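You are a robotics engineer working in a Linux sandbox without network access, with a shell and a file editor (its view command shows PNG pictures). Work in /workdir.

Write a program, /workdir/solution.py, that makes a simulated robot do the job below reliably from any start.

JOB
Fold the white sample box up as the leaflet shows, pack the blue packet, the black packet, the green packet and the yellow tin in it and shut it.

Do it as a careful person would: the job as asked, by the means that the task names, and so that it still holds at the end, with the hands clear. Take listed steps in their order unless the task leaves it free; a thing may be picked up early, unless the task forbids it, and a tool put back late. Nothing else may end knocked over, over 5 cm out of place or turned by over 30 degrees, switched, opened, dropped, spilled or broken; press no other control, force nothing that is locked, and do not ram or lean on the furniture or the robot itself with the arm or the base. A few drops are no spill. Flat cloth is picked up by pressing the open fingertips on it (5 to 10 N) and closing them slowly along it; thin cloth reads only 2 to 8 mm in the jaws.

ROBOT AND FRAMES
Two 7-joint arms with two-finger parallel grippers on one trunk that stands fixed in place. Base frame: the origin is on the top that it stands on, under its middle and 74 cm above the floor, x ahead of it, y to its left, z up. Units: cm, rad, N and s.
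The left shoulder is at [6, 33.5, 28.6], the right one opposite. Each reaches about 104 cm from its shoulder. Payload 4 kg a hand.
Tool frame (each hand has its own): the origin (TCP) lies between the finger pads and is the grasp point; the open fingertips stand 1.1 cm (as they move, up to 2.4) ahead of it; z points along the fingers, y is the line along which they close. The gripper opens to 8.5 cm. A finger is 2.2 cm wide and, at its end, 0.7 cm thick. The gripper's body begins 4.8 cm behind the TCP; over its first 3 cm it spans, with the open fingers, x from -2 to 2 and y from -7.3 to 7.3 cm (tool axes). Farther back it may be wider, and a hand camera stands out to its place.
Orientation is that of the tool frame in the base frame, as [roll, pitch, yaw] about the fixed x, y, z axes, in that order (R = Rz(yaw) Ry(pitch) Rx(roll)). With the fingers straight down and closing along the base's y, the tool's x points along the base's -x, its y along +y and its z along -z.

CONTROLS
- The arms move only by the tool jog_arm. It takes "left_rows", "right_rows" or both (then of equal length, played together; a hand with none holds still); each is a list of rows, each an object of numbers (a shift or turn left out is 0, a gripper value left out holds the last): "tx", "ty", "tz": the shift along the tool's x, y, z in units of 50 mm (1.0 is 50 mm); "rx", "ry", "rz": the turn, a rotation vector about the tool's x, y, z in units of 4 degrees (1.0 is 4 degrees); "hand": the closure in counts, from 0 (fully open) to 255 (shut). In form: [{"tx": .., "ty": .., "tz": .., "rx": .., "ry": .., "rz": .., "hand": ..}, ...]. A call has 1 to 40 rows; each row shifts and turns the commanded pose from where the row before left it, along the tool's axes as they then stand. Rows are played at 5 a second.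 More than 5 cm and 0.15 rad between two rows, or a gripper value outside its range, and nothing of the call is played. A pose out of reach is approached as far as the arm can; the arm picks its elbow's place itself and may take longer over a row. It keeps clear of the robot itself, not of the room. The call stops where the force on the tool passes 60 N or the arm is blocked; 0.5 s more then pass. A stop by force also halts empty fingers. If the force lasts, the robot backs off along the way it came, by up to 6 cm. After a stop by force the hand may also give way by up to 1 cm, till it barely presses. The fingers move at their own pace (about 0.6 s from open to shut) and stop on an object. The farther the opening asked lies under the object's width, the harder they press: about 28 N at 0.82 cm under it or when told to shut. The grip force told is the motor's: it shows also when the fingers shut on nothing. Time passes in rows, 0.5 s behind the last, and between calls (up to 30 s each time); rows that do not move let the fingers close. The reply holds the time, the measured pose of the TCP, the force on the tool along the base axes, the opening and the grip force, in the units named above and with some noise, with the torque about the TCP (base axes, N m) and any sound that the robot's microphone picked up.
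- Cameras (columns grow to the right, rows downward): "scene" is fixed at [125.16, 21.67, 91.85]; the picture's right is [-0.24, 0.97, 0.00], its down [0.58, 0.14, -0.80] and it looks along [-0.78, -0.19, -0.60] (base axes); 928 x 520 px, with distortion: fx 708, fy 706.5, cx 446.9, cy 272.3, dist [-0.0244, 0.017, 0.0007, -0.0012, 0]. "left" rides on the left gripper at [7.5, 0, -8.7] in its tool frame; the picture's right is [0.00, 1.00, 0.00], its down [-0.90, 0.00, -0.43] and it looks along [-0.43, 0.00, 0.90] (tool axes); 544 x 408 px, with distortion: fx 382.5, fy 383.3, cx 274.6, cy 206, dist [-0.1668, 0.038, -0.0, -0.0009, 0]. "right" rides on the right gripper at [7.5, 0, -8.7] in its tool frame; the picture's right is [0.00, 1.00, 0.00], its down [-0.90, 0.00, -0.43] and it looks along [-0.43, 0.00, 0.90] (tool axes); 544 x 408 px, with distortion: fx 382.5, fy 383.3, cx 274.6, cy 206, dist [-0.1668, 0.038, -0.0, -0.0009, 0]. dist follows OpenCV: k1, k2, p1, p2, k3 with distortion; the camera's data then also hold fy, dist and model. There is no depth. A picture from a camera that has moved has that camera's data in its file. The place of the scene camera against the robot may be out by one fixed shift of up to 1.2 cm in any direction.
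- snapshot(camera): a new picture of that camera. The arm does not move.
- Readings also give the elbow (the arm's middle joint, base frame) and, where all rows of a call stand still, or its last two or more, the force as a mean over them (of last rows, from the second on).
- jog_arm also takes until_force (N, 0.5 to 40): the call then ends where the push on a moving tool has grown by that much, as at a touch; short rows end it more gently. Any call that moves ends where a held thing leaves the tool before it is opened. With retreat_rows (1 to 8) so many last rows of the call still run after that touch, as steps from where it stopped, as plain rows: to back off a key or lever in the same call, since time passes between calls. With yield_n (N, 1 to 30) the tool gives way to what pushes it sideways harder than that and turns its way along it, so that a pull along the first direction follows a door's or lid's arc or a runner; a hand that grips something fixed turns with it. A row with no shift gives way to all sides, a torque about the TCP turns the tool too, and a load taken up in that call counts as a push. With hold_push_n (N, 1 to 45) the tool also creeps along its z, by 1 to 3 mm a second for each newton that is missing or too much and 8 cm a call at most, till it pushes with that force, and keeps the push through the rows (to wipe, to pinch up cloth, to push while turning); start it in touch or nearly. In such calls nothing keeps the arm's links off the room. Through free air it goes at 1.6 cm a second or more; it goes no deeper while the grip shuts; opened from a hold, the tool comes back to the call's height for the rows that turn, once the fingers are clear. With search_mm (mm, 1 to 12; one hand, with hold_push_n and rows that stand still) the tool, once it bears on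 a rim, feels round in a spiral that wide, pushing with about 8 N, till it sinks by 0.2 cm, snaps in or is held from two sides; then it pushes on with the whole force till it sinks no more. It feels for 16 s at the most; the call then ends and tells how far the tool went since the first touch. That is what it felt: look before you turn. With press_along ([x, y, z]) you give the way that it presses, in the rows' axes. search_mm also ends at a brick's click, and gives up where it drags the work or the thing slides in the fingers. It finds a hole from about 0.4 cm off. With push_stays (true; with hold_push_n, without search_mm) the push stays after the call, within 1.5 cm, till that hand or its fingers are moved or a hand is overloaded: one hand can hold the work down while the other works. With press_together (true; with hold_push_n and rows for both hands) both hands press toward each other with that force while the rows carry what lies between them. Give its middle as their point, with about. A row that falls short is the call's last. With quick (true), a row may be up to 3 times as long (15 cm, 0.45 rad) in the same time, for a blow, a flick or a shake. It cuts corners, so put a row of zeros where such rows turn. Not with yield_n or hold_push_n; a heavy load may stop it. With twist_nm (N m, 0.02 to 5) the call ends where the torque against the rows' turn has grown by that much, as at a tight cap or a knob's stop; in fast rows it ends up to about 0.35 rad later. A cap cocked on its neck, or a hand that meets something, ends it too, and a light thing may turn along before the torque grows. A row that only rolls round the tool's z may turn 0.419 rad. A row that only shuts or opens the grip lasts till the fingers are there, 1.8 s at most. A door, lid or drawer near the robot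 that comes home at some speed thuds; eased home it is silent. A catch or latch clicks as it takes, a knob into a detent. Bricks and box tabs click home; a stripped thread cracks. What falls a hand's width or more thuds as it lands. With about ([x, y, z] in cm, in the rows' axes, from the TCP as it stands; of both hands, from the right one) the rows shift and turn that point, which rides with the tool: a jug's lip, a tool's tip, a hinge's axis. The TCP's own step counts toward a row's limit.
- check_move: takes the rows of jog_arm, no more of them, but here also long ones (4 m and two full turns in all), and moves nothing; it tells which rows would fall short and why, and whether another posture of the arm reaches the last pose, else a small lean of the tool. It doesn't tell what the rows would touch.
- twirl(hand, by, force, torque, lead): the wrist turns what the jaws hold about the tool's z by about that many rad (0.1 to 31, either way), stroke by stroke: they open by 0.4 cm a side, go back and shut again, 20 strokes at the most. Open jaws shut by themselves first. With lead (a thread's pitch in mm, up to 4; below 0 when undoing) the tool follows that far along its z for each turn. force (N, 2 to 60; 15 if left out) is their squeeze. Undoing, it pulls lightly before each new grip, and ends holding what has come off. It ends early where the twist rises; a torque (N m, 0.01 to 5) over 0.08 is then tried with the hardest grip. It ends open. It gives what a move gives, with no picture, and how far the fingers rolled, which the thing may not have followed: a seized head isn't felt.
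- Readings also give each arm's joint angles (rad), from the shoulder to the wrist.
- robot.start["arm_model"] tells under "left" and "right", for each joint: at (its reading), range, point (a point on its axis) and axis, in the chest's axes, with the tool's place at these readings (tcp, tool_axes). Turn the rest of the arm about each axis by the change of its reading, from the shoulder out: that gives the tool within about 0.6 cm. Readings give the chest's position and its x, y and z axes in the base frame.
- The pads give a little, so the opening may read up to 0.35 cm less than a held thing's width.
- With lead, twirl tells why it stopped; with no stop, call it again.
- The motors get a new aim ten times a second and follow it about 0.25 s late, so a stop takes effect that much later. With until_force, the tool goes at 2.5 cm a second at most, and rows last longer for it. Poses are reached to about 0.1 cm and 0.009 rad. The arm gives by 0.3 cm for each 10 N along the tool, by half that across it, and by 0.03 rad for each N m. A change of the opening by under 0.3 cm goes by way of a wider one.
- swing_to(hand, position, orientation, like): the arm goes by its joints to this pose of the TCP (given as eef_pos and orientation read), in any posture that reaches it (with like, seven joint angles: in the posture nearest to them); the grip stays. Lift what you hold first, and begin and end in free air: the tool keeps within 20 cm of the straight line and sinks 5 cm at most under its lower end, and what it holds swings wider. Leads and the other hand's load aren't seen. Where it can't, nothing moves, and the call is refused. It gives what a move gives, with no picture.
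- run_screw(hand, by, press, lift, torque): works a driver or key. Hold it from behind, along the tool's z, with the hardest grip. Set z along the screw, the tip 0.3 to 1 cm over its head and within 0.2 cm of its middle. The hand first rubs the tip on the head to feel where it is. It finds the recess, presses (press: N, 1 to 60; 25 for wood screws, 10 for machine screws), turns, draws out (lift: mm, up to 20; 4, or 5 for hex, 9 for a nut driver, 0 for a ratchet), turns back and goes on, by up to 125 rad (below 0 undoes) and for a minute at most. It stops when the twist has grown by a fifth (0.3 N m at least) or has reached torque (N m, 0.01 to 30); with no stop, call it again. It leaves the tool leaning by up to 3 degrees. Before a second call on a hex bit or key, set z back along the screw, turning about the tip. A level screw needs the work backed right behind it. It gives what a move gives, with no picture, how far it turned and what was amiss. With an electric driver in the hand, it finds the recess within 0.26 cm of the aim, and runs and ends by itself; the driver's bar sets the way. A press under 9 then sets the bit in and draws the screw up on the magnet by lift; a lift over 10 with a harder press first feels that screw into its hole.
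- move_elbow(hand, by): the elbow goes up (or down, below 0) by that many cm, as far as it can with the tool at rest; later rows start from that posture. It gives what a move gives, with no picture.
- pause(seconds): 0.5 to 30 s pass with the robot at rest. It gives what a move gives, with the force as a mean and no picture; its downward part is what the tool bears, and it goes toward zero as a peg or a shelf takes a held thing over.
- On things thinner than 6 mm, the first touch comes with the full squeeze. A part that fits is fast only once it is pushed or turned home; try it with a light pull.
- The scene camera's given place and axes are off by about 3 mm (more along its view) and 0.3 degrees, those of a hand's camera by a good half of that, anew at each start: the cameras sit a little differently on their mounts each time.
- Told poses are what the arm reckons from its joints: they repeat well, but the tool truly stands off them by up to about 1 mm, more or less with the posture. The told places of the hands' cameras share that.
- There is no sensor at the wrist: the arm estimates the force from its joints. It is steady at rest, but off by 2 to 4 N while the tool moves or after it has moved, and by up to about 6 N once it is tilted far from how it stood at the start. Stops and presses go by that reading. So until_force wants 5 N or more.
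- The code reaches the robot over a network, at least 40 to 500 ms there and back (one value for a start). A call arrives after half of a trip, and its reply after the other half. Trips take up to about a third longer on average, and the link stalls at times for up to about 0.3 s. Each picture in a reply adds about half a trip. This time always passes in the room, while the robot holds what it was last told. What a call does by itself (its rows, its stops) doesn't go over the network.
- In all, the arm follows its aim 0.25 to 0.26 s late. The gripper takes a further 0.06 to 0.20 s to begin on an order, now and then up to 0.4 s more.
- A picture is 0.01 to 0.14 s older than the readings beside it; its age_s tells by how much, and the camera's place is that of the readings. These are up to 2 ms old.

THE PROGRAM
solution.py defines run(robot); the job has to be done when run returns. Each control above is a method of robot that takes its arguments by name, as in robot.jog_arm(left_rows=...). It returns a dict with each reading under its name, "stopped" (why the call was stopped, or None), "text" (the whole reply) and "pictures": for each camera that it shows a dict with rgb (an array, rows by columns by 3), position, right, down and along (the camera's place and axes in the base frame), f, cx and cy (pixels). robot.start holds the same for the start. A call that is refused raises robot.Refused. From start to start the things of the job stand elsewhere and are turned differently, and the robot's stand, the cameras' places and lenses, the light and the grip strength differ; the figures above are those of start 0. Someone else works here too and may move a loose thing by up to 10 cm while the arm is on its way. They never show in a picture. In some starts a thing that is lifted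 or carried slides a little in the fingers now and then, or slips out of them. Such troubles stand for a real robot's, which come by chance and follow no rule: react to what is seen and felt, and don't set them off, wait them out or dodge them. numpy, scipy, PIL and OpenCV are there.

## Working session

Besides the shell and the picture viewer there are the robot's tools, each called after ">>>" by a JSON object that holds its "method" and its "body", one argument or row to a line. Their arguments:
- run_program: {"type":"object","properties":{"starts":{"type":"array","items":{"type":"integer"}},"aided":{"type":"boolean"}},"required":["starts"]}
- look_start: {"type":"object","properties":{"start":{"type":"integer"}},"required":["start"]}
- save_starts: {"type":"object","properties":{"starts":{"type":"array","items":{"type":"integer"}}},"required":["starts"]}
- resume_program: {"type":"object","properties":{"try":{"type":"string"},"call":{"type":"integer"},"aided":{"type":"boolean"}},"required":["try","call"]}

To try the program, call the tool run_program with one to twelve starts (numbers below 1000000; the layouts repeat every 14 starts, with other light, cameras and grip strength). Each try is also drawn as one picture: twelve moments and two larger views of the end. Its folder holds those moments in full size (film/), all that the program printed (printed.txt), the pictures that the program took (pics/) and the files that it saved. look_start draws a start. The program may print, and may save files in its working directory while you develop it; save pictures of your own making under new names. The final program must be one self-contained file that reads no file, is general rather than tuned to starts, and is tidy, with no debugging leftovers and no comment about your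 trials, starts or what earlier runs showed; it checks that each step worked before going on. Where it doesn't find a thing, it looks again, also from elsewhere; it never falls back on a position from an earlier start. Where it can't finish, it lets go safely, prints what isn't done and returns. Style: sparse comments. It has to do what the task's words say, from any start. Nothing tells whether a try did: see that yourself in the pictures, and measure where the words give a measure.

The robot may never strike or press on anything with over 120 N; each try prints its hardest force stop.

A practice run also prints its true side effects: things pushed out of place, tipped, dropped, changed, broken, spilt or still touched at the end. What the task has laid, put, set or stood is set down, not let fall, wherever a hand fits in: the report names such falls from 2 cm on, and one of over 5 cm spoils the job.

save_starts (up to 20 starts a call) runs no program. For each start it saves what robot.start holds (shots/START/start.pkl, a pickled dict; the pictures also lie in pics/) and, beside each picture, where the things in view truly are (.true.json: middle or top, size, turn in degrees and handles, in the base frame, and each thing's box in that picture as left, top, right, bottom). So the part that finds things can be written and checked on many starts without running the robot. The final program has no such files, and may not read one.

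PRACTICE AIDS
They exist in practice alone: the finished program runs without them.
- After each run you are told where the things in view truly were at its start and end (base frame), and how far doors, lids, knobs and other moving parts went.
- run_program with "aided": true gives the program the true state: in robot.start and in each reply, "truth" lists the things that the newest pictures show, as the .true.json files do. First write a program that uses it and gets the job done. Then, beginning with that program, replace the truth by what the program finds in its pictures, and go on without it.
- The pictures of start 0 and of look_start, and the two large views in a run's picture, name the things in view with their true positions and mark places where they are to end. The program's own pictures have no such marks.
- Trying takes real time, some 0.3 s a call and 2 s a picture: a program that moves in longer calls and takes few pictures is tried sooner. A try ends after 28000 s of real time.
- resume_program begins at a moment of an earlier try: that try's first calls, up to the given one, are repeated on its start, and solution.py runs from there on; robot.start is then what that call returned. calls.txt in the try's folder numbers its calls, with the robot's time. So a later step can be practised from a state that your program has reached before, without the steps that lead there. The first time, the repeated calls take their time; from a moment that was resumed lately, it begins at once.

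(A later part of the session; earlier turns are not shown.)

```bash
cd /workdir; ls -la . src dev; wc -l src/*; cat src/a_base.py
```

```text
.:
total 52
drwxr-xr-x  8 agent agent  4096 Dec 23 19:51 .
drwxr-xr-x 22 root  root   4096 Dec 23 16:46 ..
drwxr-xr-x  2 agent agent  4096 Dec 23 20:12 dev
drwxr-xr-x  2 agent agent  4096 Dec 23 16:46 pics
drwxr-xr-x 60 agent agent  4096 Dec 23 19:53 runs
drwxr-xr-x 20 agent agent  4096 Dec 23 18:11 shots
-rw-r--r--  1 agent agent 17066 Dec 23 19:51 solution.py
drwxr-xr-x  2 agent agent  4096 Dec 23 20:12 src
drwxr-xr-x  3 agent agent  4096 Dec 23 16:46 start0

dev:
total 2760
drwxr-xr-x 2 agent agent    4096 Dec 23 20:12 .
drwxr-xr-x 8 agent agent    4096 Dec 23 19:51 ..
-rw-r--r-- 1 agent agent     503 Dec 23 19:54 data.py
-rw-r--r-- 1 agent agent    1195 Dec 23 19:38 e.py
-rw-r--r-- 1 agent agent    1494 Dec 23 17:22 e1.py
-rw-r--r-- 1 agent agent    1774 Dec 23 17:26 e2.py
-rw-r--r-- 1 agent agent    1933 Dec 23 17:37 e3.py
-rw-r--r-- 1 agent agent    2086 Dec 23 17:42 e4.py
-rw-r--r-- 1 agent agent    1994 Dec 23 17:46 e5.py
-rw-r--r-- 1 agent agent     661 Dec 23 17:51 e6.py
-rw-r--r-- 1 agent agent    3116 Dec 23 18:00 e7.py
-rw-r--r-- 1 agent agent    1986 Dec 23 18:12 e8.py
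-rw-r--r-- 1 agent agent     137 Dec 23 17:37 last.sh
-rw-r--r-- 1 agent agent    2388 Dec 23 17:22 lib0.py
-rw-r--r-- 1 agent agent    6053 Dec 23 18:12 lib1.py
-rw-r--r-- 1 agent agent    6832 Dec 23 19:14 lib2.py
-rw-r--r-- 1 agent agent     655 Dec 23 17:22 maps.py
-rw-r--r-- 1 agent agent     620 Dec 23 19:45 mont.py
-rw-r--r-- 1 agent agent     714 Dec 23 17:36 rect.py
-rw-r--r-- 1 agent agent    8369 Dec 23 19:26 steps.py
-rw-r--r-- 1 agent agent    8369 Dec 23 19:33 steps_v1.py
-rw-r--r-- 1 agent agent    1884 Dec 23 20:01 t.py
-rw-r--r-- 1 agent agent    1126 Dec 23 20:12 t2.py
-rw-r--r-- 1 agent agent    1295 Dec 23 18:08 tmap.py
-rw-r--r-- 1 agent agent    1642 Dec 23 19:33 tmap2.py
-rw-r--r-- 1 agent agent     957 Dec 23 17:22 util.py
-rw-r--r-- 1 agent agent 1021310 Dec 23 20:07 v.png
-rw-r--r-- 1 agent agent 1667516 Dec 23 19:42 w.png

src:
total 76
drwxr-xr-x 2 agent agent  4096 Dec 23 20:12 .
drwxr-xr-x 8 agent agent  4096 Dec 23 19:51 ..
-rw-r--r-- 1 agent agent  5357 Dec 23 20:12 a_base.py
-rw-r--r-- 1 agent agent  9318 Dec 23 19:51 b_rig.py
-rw-r--r-- 1 agent agent  3821 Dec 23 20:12 c_model.py
-rw-r--r-- 1 agent agent 16496 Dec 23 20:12 d_vision.py
-rw-r--r-- 1 agent agent   781 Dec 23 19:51 dbg.py
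-rw-r--r-- 1 agent agent  1648 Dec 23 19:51 e.py
-rw-r--r-- 1 agent agent 15718 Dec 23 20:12 e_steps.py
  156 src/a_base.py
  205 src/b_rig.py
   87 src/c_model.py
  324 src/d_vision.py
   19 src/dbg.py
   24 src/e.py
  341 src/e_steps.py
 1156 total
"""Fold the sample box, pack the four things in it and shut it. Units: cm, N; hinge and yaw angles in degrees."""
import itertools

import cv2
import numpy as np
from scipy import ndimage, sparse
from scipy.sparse.csgraph import dijkstra
from scipy.spatial.transform import Rotation

X, Y, Z = np.eye(3)
HANDS = ('left', 'right')
OTHER = {'left': 'right', 'right': 'left'}
OPEN = 8.5


class Trouble(Exception):
    pass


def need(condition, complaint):
    if not condition:
        raise Trouble(complaint)


# ---------------------------------------------------------------- geometry

def sin(a):
    return np.sin(np.radians(a))


def cos(a):
    return np.cos(np.radians(a))


def norm(v):
    return np.linalg.norm(v, axis=-1)


def wrap(a):
    return (a + 180) % 360 - 180


def polar(a):
    return np.array([cos(a), sin(a)])


def spin(axis, angle):
    """Rotation matrices about a unit axis, for one angle or an array of them (rad)."""
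    k = np.cross(np.eye(3), axis)
    angle = np.asarray(angle, float)[..., None, None]
    return np.eye(3) + np.sin(angle) * k + (1 - np.cos(angle)) * (k @ k)


def turn_between(a, b):
    return Rotation.from_matrix(a.T @ b).as_rotvec()


def facing(z, x):
    """Tool axes with the fingers along z and the camera on the side of x."""
    z = z / norm(z)
    y = np.cross(z, x)
    y = y / norm(y)
    return np.stack([np.cross(y, z), y, z], 1)


def down(toward, lean):
    return toward * sin(lean) - Z * cos(lean)


def to_base(place, p, R=None):
    """Carry points (or a pose) from a frame on the table, place = (x, y, yaw), into the base frame."""
    place = np.asarray(place, float)
    B = spin(Z, np.radians(place[..., 2]))
    p = (B @ np.asarray(p, float)[..., None])[..., 0] + place * [1, 1, 0]
    return p if R is None else (p, B @ R)


def to_local(place, p):
    place = np.asarray(place, float)
    return ((p - place * [1, 1, 0])[..., None, :] @ spin(Z, np.radians(place[..., 2])))[..., 0, :]


# ---------------------------------------------------------------- arm model

UPPER, FORE, WRIST = 42.08, 31.43, 30.95
SIDE = {'left': 1, 'right': -1}
SHOULDER = {h: np.array([6, 33.5 * s, 28.6]) for h, s in SIDE.items()}
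JOINT_SIGNS = {h: np.array([-s, 1, s, 1, s, 1, s]) for h, s in SIDE.items()}
JOINT_STIFFNESS = np.array([900] * 4 + [420] * 3) * 100
FLIP = np.diag([-1., -1, 1])
RADII = np.array([1.2, 1.2, 1.9, 1.9, 2.3, 2.3, 4.2, 2.6, 2.6, 4.5, 4.7, 4.7, 4.9, 4.5, 4.5, 4.8, 5.5, 5, 5, 5])
HAND_BALLS = 13
COLUMNS = ((0, 0, 5.5, 14), (0, 0, 2.5, 150), (6, 33.5, 5.2, 34), (6, -33.5, 5.2, 34))


def tip_ahead(gap):
    return np.sqrt(5.7 ** 2 - (gap / 2 - .55) ** 2) - 3.29


def posture(hand, p, R):
    """Joint angles with the elbow up, each counted right-handed about its link."""
    v = p - WRIST * R[..., 2] - SHOULDER[hand]
    j1 = np.arctan2(v[..., 1], v[..., 0])
    j4 = np.arccos(np.clip((norm(v) ** 2 - UPPER ** 2 - FORE ** 2) / (2 * UPPER * FORE), -1, 1))
    j2 = np.arctan2(norm(v[..., :2]), v[..., 2]) - np.arctan2(FORE * np.sin(j4), UPPER + FORE * np.cos(j4))
    M = np.swapaxes(spin(Z, j1) @ spin(Y, j2 + j4), -1, -2) @ R @ FLIP
    return np.stack([j1, j2, 0 * j1, j4, np.arctan2(M[..., 1, 2], M[..., 0, 2]),
                     np.arccos(np.clip(M[..., 2, 2], -1, 1)), np.arctan2(M[..., 2, 1], -M[..., 2, 0])], -1)


def forward(hand, q):
    """Tool pose and the joints' (point, axis) pairs."""
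    p, R, joints = SHOULDER[hand], np.eye(3), []
    for i, length in enumerate((0, 0, UPPER, 0, FORE, 0, WRIST)):
        axis = Y if i % 2 else Z
        joints.append((p, R @ axis))
        R = R @ spin(axis, q[..., i])
        p = p + length * R[..., 2]
    return p, R @ FLIP, joints


def hand_balls(gap):
    tip = tip_ahead(gap)
    fingers = [(0, s * y, z) for y, z in ((gap / 2 + .2, tip - 1.2), (gap / 2 + 1.2, tip - 5.1), (4.5, -6.7))
               for s in (-1, 1)]
    return np.array(fingers + [(0, 0, -9), (7.3, 0, -10.3), (6, 0, -14), (-.5, 0, -14), (0, 0, -19.5),
                               (0, 0, -25), (0, 0, -WRIST)])


def balls(hand, p, R, gap):
    """Centres of the balls (RADII) that stand for an arm, and its joint angles."""
    q = posture(hand, p, R)
    tool = p[..., None, :] + hand_balls(gap) @ np.swapaxes(R, -1, -2)
    lean = np.sin(q[..., 1])
    elbow = SHOULDER[hand] + UPPER * np.stack([lean * np.cos(q[..., 0]), lean * np.sin(q[..., 0]),
                                               np.cos(q[..., 1])], -1)
    links = [tool[..., -1, :] * (1 - u) + elbow * u for u in (.25, .5, .75, 1)]
    links += [elbow * (1 - u) + SHOULDER[hand] * u for u in (.22, .44, .66)]
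    return np.concatenate([tool, np.stack(links, -2)], -2), q


def joint_margin(q):
    """Roughly the travel that is left before a joint's limit or a singular posture."""
    return np.minimum.reduce([(q[..., 3] - .42) * 9, (2.5 - q[..., 3]) * 20, (2.02 - q[..., 5]) * 25,
                              (q[..., 5] - .2) * 25, (2.2 - abs(q[..., 0])) * 25, (2.2 - abs(q[..., 4])) * 25])


def apart(a, b, which_a=slice(None), which_b=slice(None)):
    d = norm(a[..., which_a, None, :] - b[..., None, which_b, :])
    return (d - RADII[which_a, None] - RADII[which_b]).min((-1, -2))


def from_columns(points):
    return np.min([np.maximum(norm(points[..., :2] - (x, y)) - r, points[..., 2] - top)
                   for x, y, r, top in COLUMNS], 0)
```

```bash
cd /workdir; cat src/b_rig.py src/c_model.py
```

```text
# ---------------------------------------------------------------- moving the arms

class Rig:
    """Moves the hands along ways: lists of (position, axes[, gap[, force to exert]]) in the base frame."""

    def __init__(self, robot):
        self.robot, self.room, self.heard = robot, None, ''
        self.reading = robot.start
        self.aim = {h: self.pose(h) for h in HANDS}
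        self.carrying = False

    def call(self, control, **arguments):
        try:
            reply = getattr(self.robot, control)(**arguments)
        except self.robot.Refused as refusal:
            raise Trouble(f'{control} was refused: {refusal}')
        if 'left_eef_pos' in reply:
            self.reading = reply
        self.heard += ''.join(line for line in reply['text'].split('\n') if 'heard' in line)
        return reply

    def pose(self, hand):
        return (np.array(self.reading[hand + '_eef_pos'], float),
                Rotation.from_euler('xyz', self.reading[hand + '_orientation']).as_matrix())

    def joints(self, hand):
        return JOINT_SIGNS[hand] * self.reading[hand + '_joint angles']

    def gap(self, hand):
        return float(np.clip(self.reading[hand + '_finger_gap'], 0, OPEN))

    def body(self, hand):
        return balls(hand, *self.pose(hand), self.gap(hand))[0]

    def give(self, hand):
        p, _, joints = forward(hand, self.joints(hand))
        J = np.array([np.cross(axis, p - point) for point, axis in joints]).T
        return J / JOINT_STIFFNESS @ J.T

    def lag(self, hand):
        return self.aim[hand][0] - self.pose(hand)[0]

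    def wait(self, seconds):
        self.call('pause', seconds=seconds)

    def picture(self, camera):
        return self.call('snapshot', camera=camera)['pictures'][camera]

    def rows(self, ways, step, turn):
        rows, at = {h: [] for h in ways}, {h: self.aim[h] for h in ways}
        for k in range(max(map(len, ways.values()))):
            goals = {h: way[min(k, len(way) - 1)] for h, way in ways.items()}
            n = int(max(max(norm(g[0] - at[h][0]) / step, norm(turn_between(at[h][1], g[1])) / turn)
                        for h, g in goals.items())) + 1
            for h, goal in goals.items():
                p, R = at[h]
                shift, rotation = (goal[0] - p) / n, turn_between(R, goal[1]) / n
                for _ in range(n):
                    values = np.r_[R.T @ shift / 5, np.degrees(rotation) / 4].tolist()
                    row = dict(zip(('tx', 'ty', 'tz', 'rx', 'ry', 'rz'), values))
                    if len(goal) > 2 and goal[2] is not None:
                        row['hand'] = float(np.clip(255 * (1 - goal[2] / OPEN), 0, 255))
                    rows[h].append(row)
                    R = R @ Rotation.from_rotvec(rotation).as_matrix()
                at[h] = goal[:2]
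        return rows, at

    def play(self, ways, step=4.5, turn=.145, **options):
        """Returns why the move stopped early, or None."""
        ways = {h: [(w[0] + self.give(h) @ w[3], *w[1:3]) if len(w) > 3 else w for w in way]
                for h, way in ways.items()}
        rows, ends = self.rows(ways, step, turn)
        for i in range(0, len(next(iter(rows.values()))), 40):
            reply = self.call('jog_arm', **{h + '_rows': r[i:i + 40] for h, r in rows.items()}, **options)
            stop = reply['stopped']
            if not stop and 'out of reach' in reply['text']:
                stop = 'out of reach'
            if stop:
                self.aim.update({h: self.pose(h) for h in ways})
                return stop
        self.aim.update(ends)
        return None

    def go(self, hand, way, step=1., turn=.12):
        """Follow a way to its end; a card that leaves the fingers only interrupts it."""
        for _ in range(4):
            stop = self.play({hand: way}, step, turn)
            if not stop or 'left the tool' not in stop:
                break
            p = self.pose(hand)[0]
            way = way[min(int(np.argmin([norm(w[0] - p) for w in way])) + 1, len(way) - 1):]
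        need(not stop, f'the {hand} hand stopped: {stop}')

    def grip(self, hand, gap):
        self.go(hand, [(*self.aim[hand], gap)] * 3)
        return self.gap(hand)

    def lower(self, hand, goal):
        """Descend by feel."""
        self.aim[hand] = self.pose(hand)
        stop = self.play({hand: [goal]}, .5, until_force=12)
        need(not stop, f'the {hand} hand met something on its way down')

    def rise(self, hand, height):
        p, R = self.pose(hand)
        if p[2] < height - .5:
            top = np.r_[p[:2], height]
            self.go(hand, [(p, R), (within_reach(hand, top, R), R)], 3)

    def route(self, hand, start, goal, height, roll, straight):
        """Up, over and down, unwinding the wrist the way that its limit allows."""
        ends = [(within_reach(hand, np.r_[p[:2], max(p[2], height)], R), R) for p, R in (start, goal[:2])]
        qa, qb = (posture(hand, *end) for end in ends)
        qa[6] += 2 * np.pi * np.round((roll - qa[6]) / (2 * np.pi))
        n = int(max(norm(ends[1][0] - ends[0][0]) / 3.6, abs(qb - qa).max() / .115)) + 2
        u = np.linspace(0, 1, n)[:, None]
        p, R, _ = forward(hand, qa + (qb - qa) * u)
        line = ends[0][0] + (ends[1][0] - ends[0][0]) * u
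        p = line if straight else np.c_[p[:, :2], line[:, 2]]
        up, fall = (np.linspace(a, b, int(norm(b - a) / 4.2) + 2)
                    for a, b in ((start[0], ends[0][0]), (ends[1][0], goal[0])))
        p = np.r_[up[1:-1], p, fall[1:]]
        R = np.array([start[1]] * (len(up) - 2) + list(R) + [goal[1]] * (len(fall) - 1))
        return np.r_[within_reach(hand, p[:-1], R[:-1]), p[-1:]], R

    def leeway(self, hand, p, R, gap):
        centres, q = balls(hand, p, R, gap)
        room = self.room.clearance(centres) if self.room else 9
        return centres, np.minimum(room, joint_margin(q) + 2)

    def travel(self, goals, height=9., straight=False):
        """Bring hands to their goals through free air, moving an idle one aside if need be."""
        best = None
        for legs in leg_orders(goals):
            plan = self.plan_legs(legs, height, straight)
            if best is None or plan[0] > best[0] + .3:
                best = plan
            if best[0] > 2:
                break
        need(best[0] > -.5, 'no free way for the arms')
        for ways in best[1]:
            self.aim.update({h: self.pose(h) for h in ways})
            stop = self.play(ways)
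            need(not stop, f'the arms stopped on their way: {stop}')
        for hand, goal in goals.items():
            self.straighten(hand)

    def plan_legs(self, legs, height, straight):
        at = {h: self.pose(h) for h in HANDS}
        roll = {h: self.joints(h)[6] for h in HANDS}
        gaps = {h: self.gap(h) for h in HANDS}
        worst, plan = 9, []
        for leg in legs:
            ways, swept = {}, {h: balls(h, *at[h], gaps[h])[0][None] for h in HANDS}
            for h, goal in leg.items():
                gap = goal[2] if len(goal) > 2 else None
                gaps[h] = gaps[h] if gap is None else gap
                options = []
                for level in [height] + [z for z in (16, 24, 32, 40) if z > height]:
                    p, R = self.route(h, at[h], goal, level, roll[h], straight and h == self.carrying)
                    centres, free = self.leeway(h, p, R, gaps[h])
                    unavoidable = min(free[0], free[-1], 3)
                    options.append((min(free.min() + 3 - max(unavoidable, 0), 3), -level, p, R, centres))
                    if options[-1][0] >= 2.9:
                        break
                free, _, p, R, swept[h] = max(options, key=lambda o: o[:2])
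                ways[h] = [(a, b, gap if a[2] >= min(height, p[-1, 2]) - .1 else None) for a, b in zip(p, R)]
                worst, at[h], roll[h] = min(worst, free), goal[:2], posture(h, *goal[:2])[6]
            steps = np.arange(max(map(len, swept.values())))
            between = apart(*(c[np.minimum(steps, len(c) - 1)] for c in swept.values()))
            worst = min(worst, between.min() - max(min(between[0], between[-1], 6) - 2.5, 0))
            plan.append(ways)
        return worst, plan

    def straighten(self, hand):
        """Bring an elbow that has drifted back to where the plans expect it."""
        q = posture(hand, *self.pose(hand))
        elbow = self.body(hand)[HAND_BALLS + 3]
        if norm(elbow - self.reading[hand + '_elbow']) > 6 and abs(q[6]) < 2.9:
            self.call('move_elbow', hand=hand, by=20)
        self.aim[hand] = self.pose(hand)


def within_reach(hand, p, R):
    v = p - WRIST * R[..., 2] - SHOULDER[hand]
    reach = np.sqrt(np.maximum(np.where(p[..., 2] > 12, 71, 73) ** 2 - v[..., 2] ** 2, 1))
    return p - v * [1, 1, 0] * np.maximum(1 - reach / norm(v[..., :2]), 0)[..., None]


def ready(hand):
    return np.array([40., 40 * SIDE[hand], 38]), facing(-Z, X)


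def leg_orders(goals):
    yield [goals]
    if len(goals) == 2:
        for h in HANDS:
            yield [{h: goals[h]}, {OTHER[h]: goals[OTHER[h]]}]
    for h in goals:
        aside = {OTHER[h]: ready(OTHER[h])}
        rest = [{OTHER[h]: goals[OTHER[h]]}] if len(goals) == 2 else []
        yield [{**aside, h: goals[h]}] + rest
        yield [aside, {h: goals[h]}] + rest


# ---------------------------------------------------------------- the box and the things

# The box's frame: origin in the middle of its floor, x across, -y to the front wall, +y to the lid.
CARD = .3
SIGNS = (-1, 1)


def strip(y0, y1, half):
    return [(-half, y0), (half, y0), (half, y1), (-half, y1)]


def mirrored(outline, sx, sy=1):
    return [(sx * x, sy * y) for x, y in outline]


# name: parent, direction away from the hinge, the hinge's distance along it, outline on the flat blank
PANELS = {
    'floor': (None, Y, 0, strip(-7.66, 7.66, 8.65)),
    'front': ('floor', -Y, 7.66, strip(-7.66, -12.78, 8.79)),
    'top': ('front', -Y, 12.78, strip(-12.78, -13.43, 8.4)),
    'inner': ('top', -Y, 13.43, strip(-13.43, -18.45, 8.15)),
    'back': ('floor', Y, 7.66, strip(7.66, 12.77, 8.7)),
    'lid': ('back', Y, 12.77, strip(12.77, 27.04, 8.19)),
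    'flap': ('lid', Y, 27.04, [(-7.7, 27.04), (7.7, 27.04), (6.5, 31.25), (-6.5, 31.25)]),
    **{('side', s): ('floor', s * X, 8.65, mirrored([(8.65, -7.35), (13.74, -7.35), (13.74, 7.35), (8.65, 7.35)], s))
       for s in SIGNS},
    **{('ear', s, t): (('side', s), t * Y, 7.33,
                       mirrored([(8.95, 7.33), (13.55, 7.33), (13.55, 11.3), (12.55, 13.26), (8.95, 13.26)], s, t))
       for s in SIGNS for t in SIGNS},
    **{('wing', s): ('lid', s * X, 8.19, mirrored([(8.19, 13.4), (9.2, 13.6), (10.4, 14.8), (11.5, 16.3), (12.4, 18),
                                                    (12.4, 24.6), (8.19, 26.3)], s)) for s in SIGNS},
}
# name: length, width, height
THINGS = {'blue packet': (7, 3.6, 1.9), 'black packet': (6.6, 3, 1.7), 'green packet': (5.2, 4, 1.9),
          'yellow tin': (4.8, 4.8, 1.8)}
SLOTS = {'blue packet': (-3.2, -2.4), 'black packet': (3.4, 3.4), 'green packet': (3.1, -3.3), 'yellow tin': (-2.7, 4.3)}


def panels(angles):
    """Each panel's mid-plane outline and inner normal in the box's frame."""
    frames, out = {None: (np.eye(3), np.zeros(3))}, {}
    for name, (parent, away, distance, outline) in PANELS.items():
        R, t = frames[parent]
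        hinge, Q = away * distance + CARD / 2 * Z, spin(np.cross(away, Z), np.radians(angles.get(name, 0)))
        R, t = frames[name] = R @ Q, t + R @ (hinge - Q @ hinge)
        out[name] = np.c_[outline, np.full(len(outline), CARD / 2)] @ R.T + t, R[:, 2]
    return out


def edge_points(outline, spacing):
    return np.concatenate([np.linspace(a, b, int(norm(b - a) / spacing) + 1, endpoint=False)
                           for a, b in zip(outline, np.roll(outline, -1, 0))])


def box_points(angles, spacing=2.5):
    """Points on the edges of all panels and within the large ones."""
    shape = panels(angles)
    outlines = [mid for mid, _ in shape.values()]
    outlines += [(shape[k][0] + shape[k][0].mean(0)) / 2 for k in ('floor', 'lid')]
    points = np.concatenate([edge_points(outline, spacing) for outline in outlines])
    return points[np.unique(np.round(points / spacing * 2), axis=0, return_index=True)[1]]


def box_middle(angles):
    return np.mean([mid.mean(0) for mid, _ in panels(angles).values()], 0) * [1, 1, 0] + 2 * Y


def from_thing(name, place, points):
    """Distance across the table from a thing's outline."""
    p, half = abs(to_local(place, points)[..., :2]), np.array(THINGS[name][:2]) / 2
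    if 'tin' in name:
        return norm(p) - half[0]
    return norm(np.maximum(p - half, 0)) + np.minimum((p - half).max(-1), 0)


def footprint(name):
    a, b = np.array(THINGS[name][:2]) / 2
    if 'tin' in name:
        return np.array([a * polar(t) for t in range(0, 360, 20)])
    return np.array([(-a, -b), (a, -b), (a, b), (-a, b)])


def solid(name, place):
    outline = footprint(name)
    return to_base(place, np.concatenate([np.c_[outline, np.full(len(outline), z)] for z in (0, THINGS[name][2])]))
```

```bash
cd /workdir; cat src/d_vision.py
```

```text
# ---------------------------------------------------------------- seeing

GRID_ORIGIN, GRID_SHAPE = np.array([-30., -90.]), (130, 180)
WOOD = np.array([.11, -.11])  # log(red/green), log(blue/green) of light wood against white
GROUND = np.dstack([*(np.indices(GRID_SHAPE) + GRID_ORIGIN[:, None, None]), np.zeros(GRID_SHAPE)])


def ramp(value, start, end):
    return np.clip((value - start) / (end - start), 0, 1)


def fill(mask, outline):
    cv2.fillConvexPoly(mask, np.round(np.clip(outline, -2e4, 2e4) * 16).astype(np.int32), 1, cv2.LINE_8, 4)


def grow(mask, by):
    return cv2.distanceTransform((mask == 0).astype(np.uint8), cv2.DIST_L2, 5) <= by


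def on_grid(outlines):
    mask = np.zeros(GRID_SHAPE, np.uint8)
    for outline in outlines:
        fill(mask, cv2.convexHull((outline[:, :2] - GRID_ORIGIN)[:, ::-1].astype(np.float32))[:, 0])
    return mask > 0


def from_grid(grid, points):
    return ndimage.map_coordinates(grid, np.moveaxis(points[..., :2] - GRID_ORIGIN, -1, 0), order=1, mode='nearest')


class View:
    """An undistorted picture with the robot masked out and its colours measured against white."""

    def __init__(self, camera, picture, bodies, room=None):
        self.camera, self.eye = camera, np.array(picture['position'], float)
        self.axes = np.array([picture[k] for k in ('right', 'down', 'along')], float)
        rgb = cv2.GaussianBlur(np.asarray(picture['rgb'], np.float32), (0, 0), .8)
        self.shape = rgb.shape[:2]
        self.centre, self.f = np.array([picture['cx'], picture['cy']]), picture['f'] * .94
        lens = [np.array([[fx, 0, self.centre[0]], [0, fy, self.centre[1]], [0, 0, 1]])
                for fx, fy in ((picture['f'], picture.get('fy', picture['f'])), (self.f, self.f))]
        rgb = cv2.undistort(rgb, lens[0], np.array(picture.get('dist', [0] * 5), float), None, lens[1])
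        self.bright = rgb.max(-1)
        self.chroma = np.log((rgb[..., ::2] + 6) / (rgb[..., 1:2] + 6))
        dip = cv2.morphologyEx(self.bright, cv2.MORPH_BLACKHAT, np.ones((9, 9), np.uint8))
        self.valid = ndimage.binary_erosion(self.bright > 0, iterations=2) & ~self.robot_mask(bodies)
        self.open = self.valid & ~room.hides(self) if room else self.valid
        self.lines = cv2.GaussianBlur(dip / (dip + self.bright + 20) * self.open, (0, 0), 1)

    def robot_mask(self, bodies):
        mask = np.zeros(self.shape, np.uint8)
        for hand, centres in bodies.items():
            count = 6 if hand == self.camera else len(RADII)
            for centre, radius in zip(centres[:count], RADII):
                depth = (centre - self.eye) @ self.axes[2]
                if depth > radius + 1:
                    cv2.circle(mask, tuple(int(c) for c in self.project(centre)),
                               int(self.f * (radius + (hand != self.camera) * 1.5) / depth), 1, -1)
        return mask > 0

    def balance(self, white, level):
        """warm is 0 on card and 1 on the table top; tint is the colour across that direction."""
        self.level = level
        relative = (self.chroma - white) / (WOOD @ WOOD)
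        self.warm, self.tint = relative @ WOOD, relative @ [-WOOD[1], WOOD[0]]
        self.lit = ramp(self.bright / level, .2, .35)
        off_white = np.hypot(np.maximum(self.warm, -.5 * self.warm), .7 * self.tint)
        self.card = ((1 - 2 * ramp(off_white, .3, .7)) * self.lit * self.open).astype(np.float32)
        self.table = (self.warm > .5) & (self.warm < 2.2) & (abs(self.tint) < .6) & (self.lit > .5) & self.valid

    def project(self, points):
        d = (points - self.eye) @ self.axes.T
        return self.centre + self.f * d[..., :2] / np.maximum(d[..., 2:], .5)

    def sample(self, image, points):
        uv = self.project(points).astype(np.float32)
        return cv2.remap(image.astype(np.float32), uv[..., 0], uv[..., 1], cv2.INTER_LINEAR)

    def draw(self, outlines):
        mask = np.zeros(self.shape, np.uint8)
        for outline in outlines:
            fill(mask, self.project(outline))
        return mask

    def box_mask(self, place, shape):
        eye = to_local(place, self.eye)
        return self.draw(to_base(place, mid + normal * CARD / 2 * np.sign((eye - mid[0]) @ normal))
                         for mid, normal in shape.values())

    def thing_mask(self, name, place):
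        mask = np.zeros(self.shape, np.uint8)
        fill(mask, cv2.convexHull(self.project(solid(name, place)).astype(np.float32))[:, 0])
        return mask

    def colour(self, name):
        """How well each pixel has the colour of a thing, 0 to 1."""
        warm, tint = self.warm, self.tint
        if 'blue' in name:
            likeness = ramp(-warm, .6, 1.3) * ramp(warm / np.minimum(tint, -.01), .9, 1.5)
        elif 'green' in name:
            likeness = ramp(-tint, .6, 1.2) * ramp(-warm / np.maximum(-tint, .01), -.35, -.15) * ramp(warm - tint, 0, .3)
        elif 'yellow' in name:
            likeness = ramp(warm, 1.7, 2.3) * ramp(tint / np.maximum(warm, .01), -1.15, -.9) * ramp(-tint, .3, .6)
        else:
            return ramp(self.bright / self.level, .62, .42) * ramp(np.hypot(warm, tint), .9, .6) * self.valid
        return likeness * ramp(self.bright / self.level, .12, .22) * self.valid


def guess_white(views):
    """A camera's white and its brightness, from the pair of colours that white things and wood make."""
    chroma = np.concatenate([v.chroma[v.valid & (v.bright > 90)][::5] for v in views])
    bright = np.concatenate([v.bright[v.valid & (v.bright > 90)][::5] for v in views])
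    counts = ndimage.gaussian_filter(np.histogram2d(*chroma.T, 80, [(-.4, .4)] * 2, weights=bright ** 3)[0], 1.5)
    wood = np.roll(counts, np.round(-100 * WOOD).astype(int), (0, 1))
    white = np.array(np.unravel_index((np.sqrt(counts) * wood).argmax(), counts.shape)) / 100 - .395
    return white, np.percentile(bright[norm(chroma - white) < .06], 80)


def climb(score, start, steps, rounds):
    """Pattern search with halving steps."""
    at, steps = np.array(start, float), np.array(steps, float)
    best = score(at)
    for _ in range(rounds):
        for _ in range(8):
            before = best
            for move in np.r_[np.diag(steps), -np.diag(steps)]:
                value = score(at + move) if move.any() else best
                if value > best:
                    at, best = at + move, value
            if best == before:
                break
        steps /= 2
    return at, best


def overlap(image, mask):
    return cv2.mean(image, mask)[0] * cv2.countNonZero(mask)


def search(evidence, outlines, yaws, rim):
    """Per grid cell, the best match of a shape against its rim, and the yaw of that match."""
    half = int(max(norm(o[:, :2]).max() for o in outlines) + rim) + 2
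    scores = []
    for yaw in yaws:
        mask = np.zeros((8 * half + 4, 8 * half + 4), np.uint8)
        for outline in outlines:
            fill(mask, to_base((half + .375, half + .375, yaw), outline)[:, 1::-1] * 4)
        ring = grow(mask > 0, 4 * rim) & (mask == 0)
        kernel = cv2.resize((mask / mask.sum() - ring / ring.sum()), (2 * half + 1,) * 2, interpolation=cv2.INTER_AREA)
        scores.append(cv2.filter2D(evidence.astype(float), -1, 16 * kernel, borderType=cv2.BORDER_CONSTANT))
    return np.max(scores, 0), np.array(yaws)[np.argmax(scores, 0)]


def peaks(scores, yaws, count, spacing):
    scores = scores.copy()
    for _ in range(count):
        cell = np.unravel_index(scores.argmax(), GRID_SHAPE)
        yield np.r_[GROUND[cell][:2], yaws[cell]]
        scores[norm(GROUND - GROUND[cell]) < spacing] = -9


def mosaic(views, image, height):
    seen = sum(v.sample(v.valid, GROUND + height * Z) for v in views)
    return sum(v.sample(image(v), GROUND + height * Z) for v in views) / (seen + .3)


def weight(view, place):
    """Makes pixel counts comparable between views; the hands' cameras are the better calibrated."""
    return (norm(view.eye - place * [1, 1, 0]) / view.f) ** 2 * (.15 if view.camera == 'scene' else 1)


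def fit_box(views, place, angles, loose=(), step=1.):
    """Fits the box's silhouette and cut edges: its place, and the angles of the hinges named in loose."""
    weights = [weight(v, place) for v in views]
    angles, expected, middle = dict(angles), angles, box_middle(angles)

    def covered(at, shape):
        return sum(w * overlap(v.card, v.box_mask(at, shape)) for v, w in zip(views, weights))

    def slide(at, first, rounds):
        shape = panels(angles)

        def placed(move):
            yaw = at[2] + move[2]
            return np.r_[(to_base(at, middle + [*move[:2], 0]) - to_base((0, 0, yaw), middle))[:2], yaw]
        return placed(climb(lambda move: covered(placed(move), shape), (0, 0, 0), first * np.array([1, 1, 3]), rounds)[0])

    def rate(name, angle):
        shape = panels({**angles, name: angle})
        edge = edge_points(shape[name][0], .25)
        edge = to_base(place, edge[edge[:, 2] > max(edge[:, 2].max() - 1.2, 1.5)])
        lines = sum(v.sample(v.lines, edge[None]).sum() for v in views if v.camera != 'scene' and len(edge))
        return covered(place, shape) + .5 * lines - .01 * abs(angle - expected.get(name, 0))

    place = slide(place, step, int(np.log2(step / .05)) + 1)
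    for name in loose:
        coarse = max(range(0, 106, 3), key=lambda a: rate(name, a))
        angles[name] = max(range(coarse - 2, coarse + 3), key=lambda a: rate(name, a))
    return slide(place, .2, 3) if loose else place, angles


def box_match(views, place, angles):
    """Share of the outline that the pictures confirm, and the area of card that they show."""
    shape, good, total, area = panels(angles), 0, 1e-6, 0
    for v in views:
        mask, w = v.box_mask(place, shape) > 0, weight(v, place)
        px = v.f / norm(v.eye - place * [1, 1, 0])
        inside, outside = grow(~mask, 1.5 * px) & ~grow(~mask, .3 * px), grow(mask, 1.5 * px) & ~grow(mask, .3 * px)
        votes = np.r_[v.card[inside], -v.card[outside]]
        good, total, area = good + w * votes[votes > 0].sum(), total + w * abs(votes).sum(), area + w * (v.card[mask] > 0).sum()
    return good / total, area


def find_blank(views):
    shape = panels({})
    scores, yaws = search(mosaic(views, lambda v: v.card, CARD), [mid for mid, _ in shape.values()], range(0, 360, 5), 3)
    fits = [fit_box(views, place, {})[0] for place in peaks(scores, yaws, 3, 6)]
    return max(fits, key=lambda place: box_match(views, place, {})[0])


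def thing_evidence(view, name, box):
    """Positive on the thing's colour and on glare, negative on table, box and other colours."""
    colour = view.colour(name)
    grey = ramp(np.hypot(np.maximum(view.warm, -.5 * view.warm), view.tint), .6, .35) * view.valid
    glare = grey * ~grow(view.box_mask(box[0], panels(box[1])) > 0, 2)
    plain = view.valid * ramp(view.bright / view.level, .12, .25)
    return np.maximum(colour, .4 * glare) - plain * (1 - np.maximum(colour, glare)), colour


def fit_thing(views, name, place, box, step=.8):
    """Returns the fitted place and how well shape and colour agree, 0 to 1."""
    place = np.array(place, float)
    views = [v for v in views if v.sample(v.valid, solid(name, place)[None]).mean() > .85]
    if not views:
        return place, 0
    maps = [thing_evidence(v, name, box) for v in views]
    images, weights = [m[0].astype(np.float32) for m in maps], [weight(v, place) for v in views]

    def score(at):
        return sum(w * overlap(image, v.thing_mask(name, at)) for v, image, w in zip(views, images, weights))
    turns = (0,) if 'tin' in name else (0, 45, 90, 135)
    place = max((climb(score, place + [0, 0, t], (step, step, 12 * ('tin' not in name)), 2) for t in turns),
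                key=lambda fit: fit[1])[0]
    place = climb(score, place, (.2, .2, 3 * ('tin' not in name)), 3)[0]
    marks = []
    for v, (image, colour) in zip(views, maps):
        mask, px = v.thing_mask(name, place) > 0, v.f / norm(v.eye - place * [1, 1, 0])
        ring = grow(mask, 1.2 * px) & ~grow(mask, .4 * px)
        inside, around = (cv2.mean(np.dstack([image > 0, image > .2, colour]), m.astype(np.uint8)) for m in (mask, ring))
        marks.append((inside[0] - around[1], inside[2]))
    shape, colour = np.average(marks, 0, weights)
    return place, shape * ramp(colour, 0, .25)


def find_thing(views, name, box, where):
    """The best match for a thing among the grid cells in where."""
    def image(v):
        evidence, colour = thing_evidence(v, name, box)
        return np.maximum(evidence, 0) * .5 + colour
    scores, yaws = search(mosaic(views, image, 1.2), [solid(name, np.zeros(3))[:len(footprint(name))]],
                          range(0, 180, 30), 2)
    remote = norm(GROUND[..., :2] - box[0][:2]) / 400
    fits = [fit_thing(views, name, place, box) for place in peaks(scores - remote - 9 * ~where, yaws, 4, 5)]
    return max(fits, key=lambda fit: fit[1] - norm(fit[0][:2] - box[0][:2]) / 300)


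class Room:
    """What stands around the work. Space is free where a camera saw table or floor through it."""
    LEVELS = np.arange(0, 29, 2.)

    def __init__(self, views, blank, things):
        shape = panels({})
        cleared = grow(on_grid([to_base(blank, mid) for mid, _ in shape.values()]), 1.5)
        cleared |= grow(on_grid([solid(*thing) for thing in things.items()]), 2.5)
        vivid = np.concatenate([np.arctan2(v.tint, v.warm)[v.valid & (np.hypot(v.warm, v.tint) > 2.5)] for v in views])
        hue = np.median(vivid)
        floors = [v.valid & (np.hypot(v.warm, v.tint) > 2) & (abs(np.arctan2(v.tint, v.warm) - hue) < .25) for v in views]
        bare = []
        for v, floor in zip(views, floors):
            card = v.box_mask(blank, shape) > 0
            rim = grow(card, 9) & ~grow(card, 4) & v.valid
            if (~(v.table | floor) & rim).sum() > .06 * rim.sum():
                card[:] = False
            seen = v.table | floor | card & (v.card > 0)
            bare.append(ndimage.binary_erosion(ndimage.binary_closing(seen, iterations=3), iterations=2))
        columns = from_columns(GROUND) < 1.5
        table = sum(v.sample(v.table, GROUND) > .5 for v in views)
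        floor = sum(v.sample(floor, GROUND) > .5 for v, floor in zip(views, floors))
        labels = ndimage.label(ndimage.binary_opening((table > 2 * floor) | cleared & (floor == 0), iterations=2))[0]
        top = labels == np.bincount(labels[cleared & (labels > 0)]).argmax()
        self.top = on_grid([GROUND[top]]) & (floor <= table)
        self.inland = ndimage.distance_transform_edt(self.top) - ndimage.distance_transform_edt(~self.top)
        layers = []
        for z in self.LEVELS:
            hidden = sum(v.sample(image, GROUND + z * Z) > .5 for v, image in zip(views, bare)) == 0
            if z == 0:
                hidden = ndimage.binary_opening(hidden & ~cleared & ~columns & (self.inland > -3), np.ones((2, 2)))
            else:
                hidden &= grow(layers[-1], 1.5) & ~columns & ~(cleared & (z < 9))
            layers.append(hidden)
        self.solid = np.dstack(layers)
        self.roomy = (ndimage.uniform_filter(layers[0] * 1., 13) < .45) & (self.inland > -1) & ~columns
        self.distance = ndimage.distance_transform_edt(~self.solid, sampling=(1, 1, 2))

    def free(self, points):
        """Distance to the nearest fixed thing other than the table top and the robot."""
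        index = np.concatenate([points[..., :2] - GRID_ORIGIN, points[..., 2:] / 2], -1)
        distance = ndimage.map_coordinates(self.distance, np.moveaxis(index, -1, 0), order=1, mode='nearest')
        return np.hypot(distance, np.maximum(points[..., 2] - self.LEVELS[-1], 0))

    def clearance(self, centres):
        own = from_columns(centres[..., :HAND_BALLS + 2, :]) - RADII[:HAND_BALLS + 2]
        return np.minimum((self.free(centres) - RADII).min(-1), own.min(-1))

    def hides(self, view):
        """Pixels that show a fixed thing or the robot's stand."""
        v, u = np.mgrid[3.5:view.shape[0]:8, 3.5:view.shape[1]:8]
        rays = np.dstack([(u - view.centre[0]) / view.f, (v - view.centre[1]) / view.f, 1 + 0 * u]) @ view.axes
        heights = np.arange(.5, min(view.eye[2], 60), 1.5)[:, None, None, None]
        points = view.eye + rays * (heights - view.eye[2]) / np.minimum(rays[..., 2:], -.05)
        hit = (np.minimum(self.free(points), from_columns(points)) < .8).any(0)
        return cv2.resize(hit.astype(np.uint8), view.shape[::-1], interpolation=cv2.INTER_NEAREST) > 0
```

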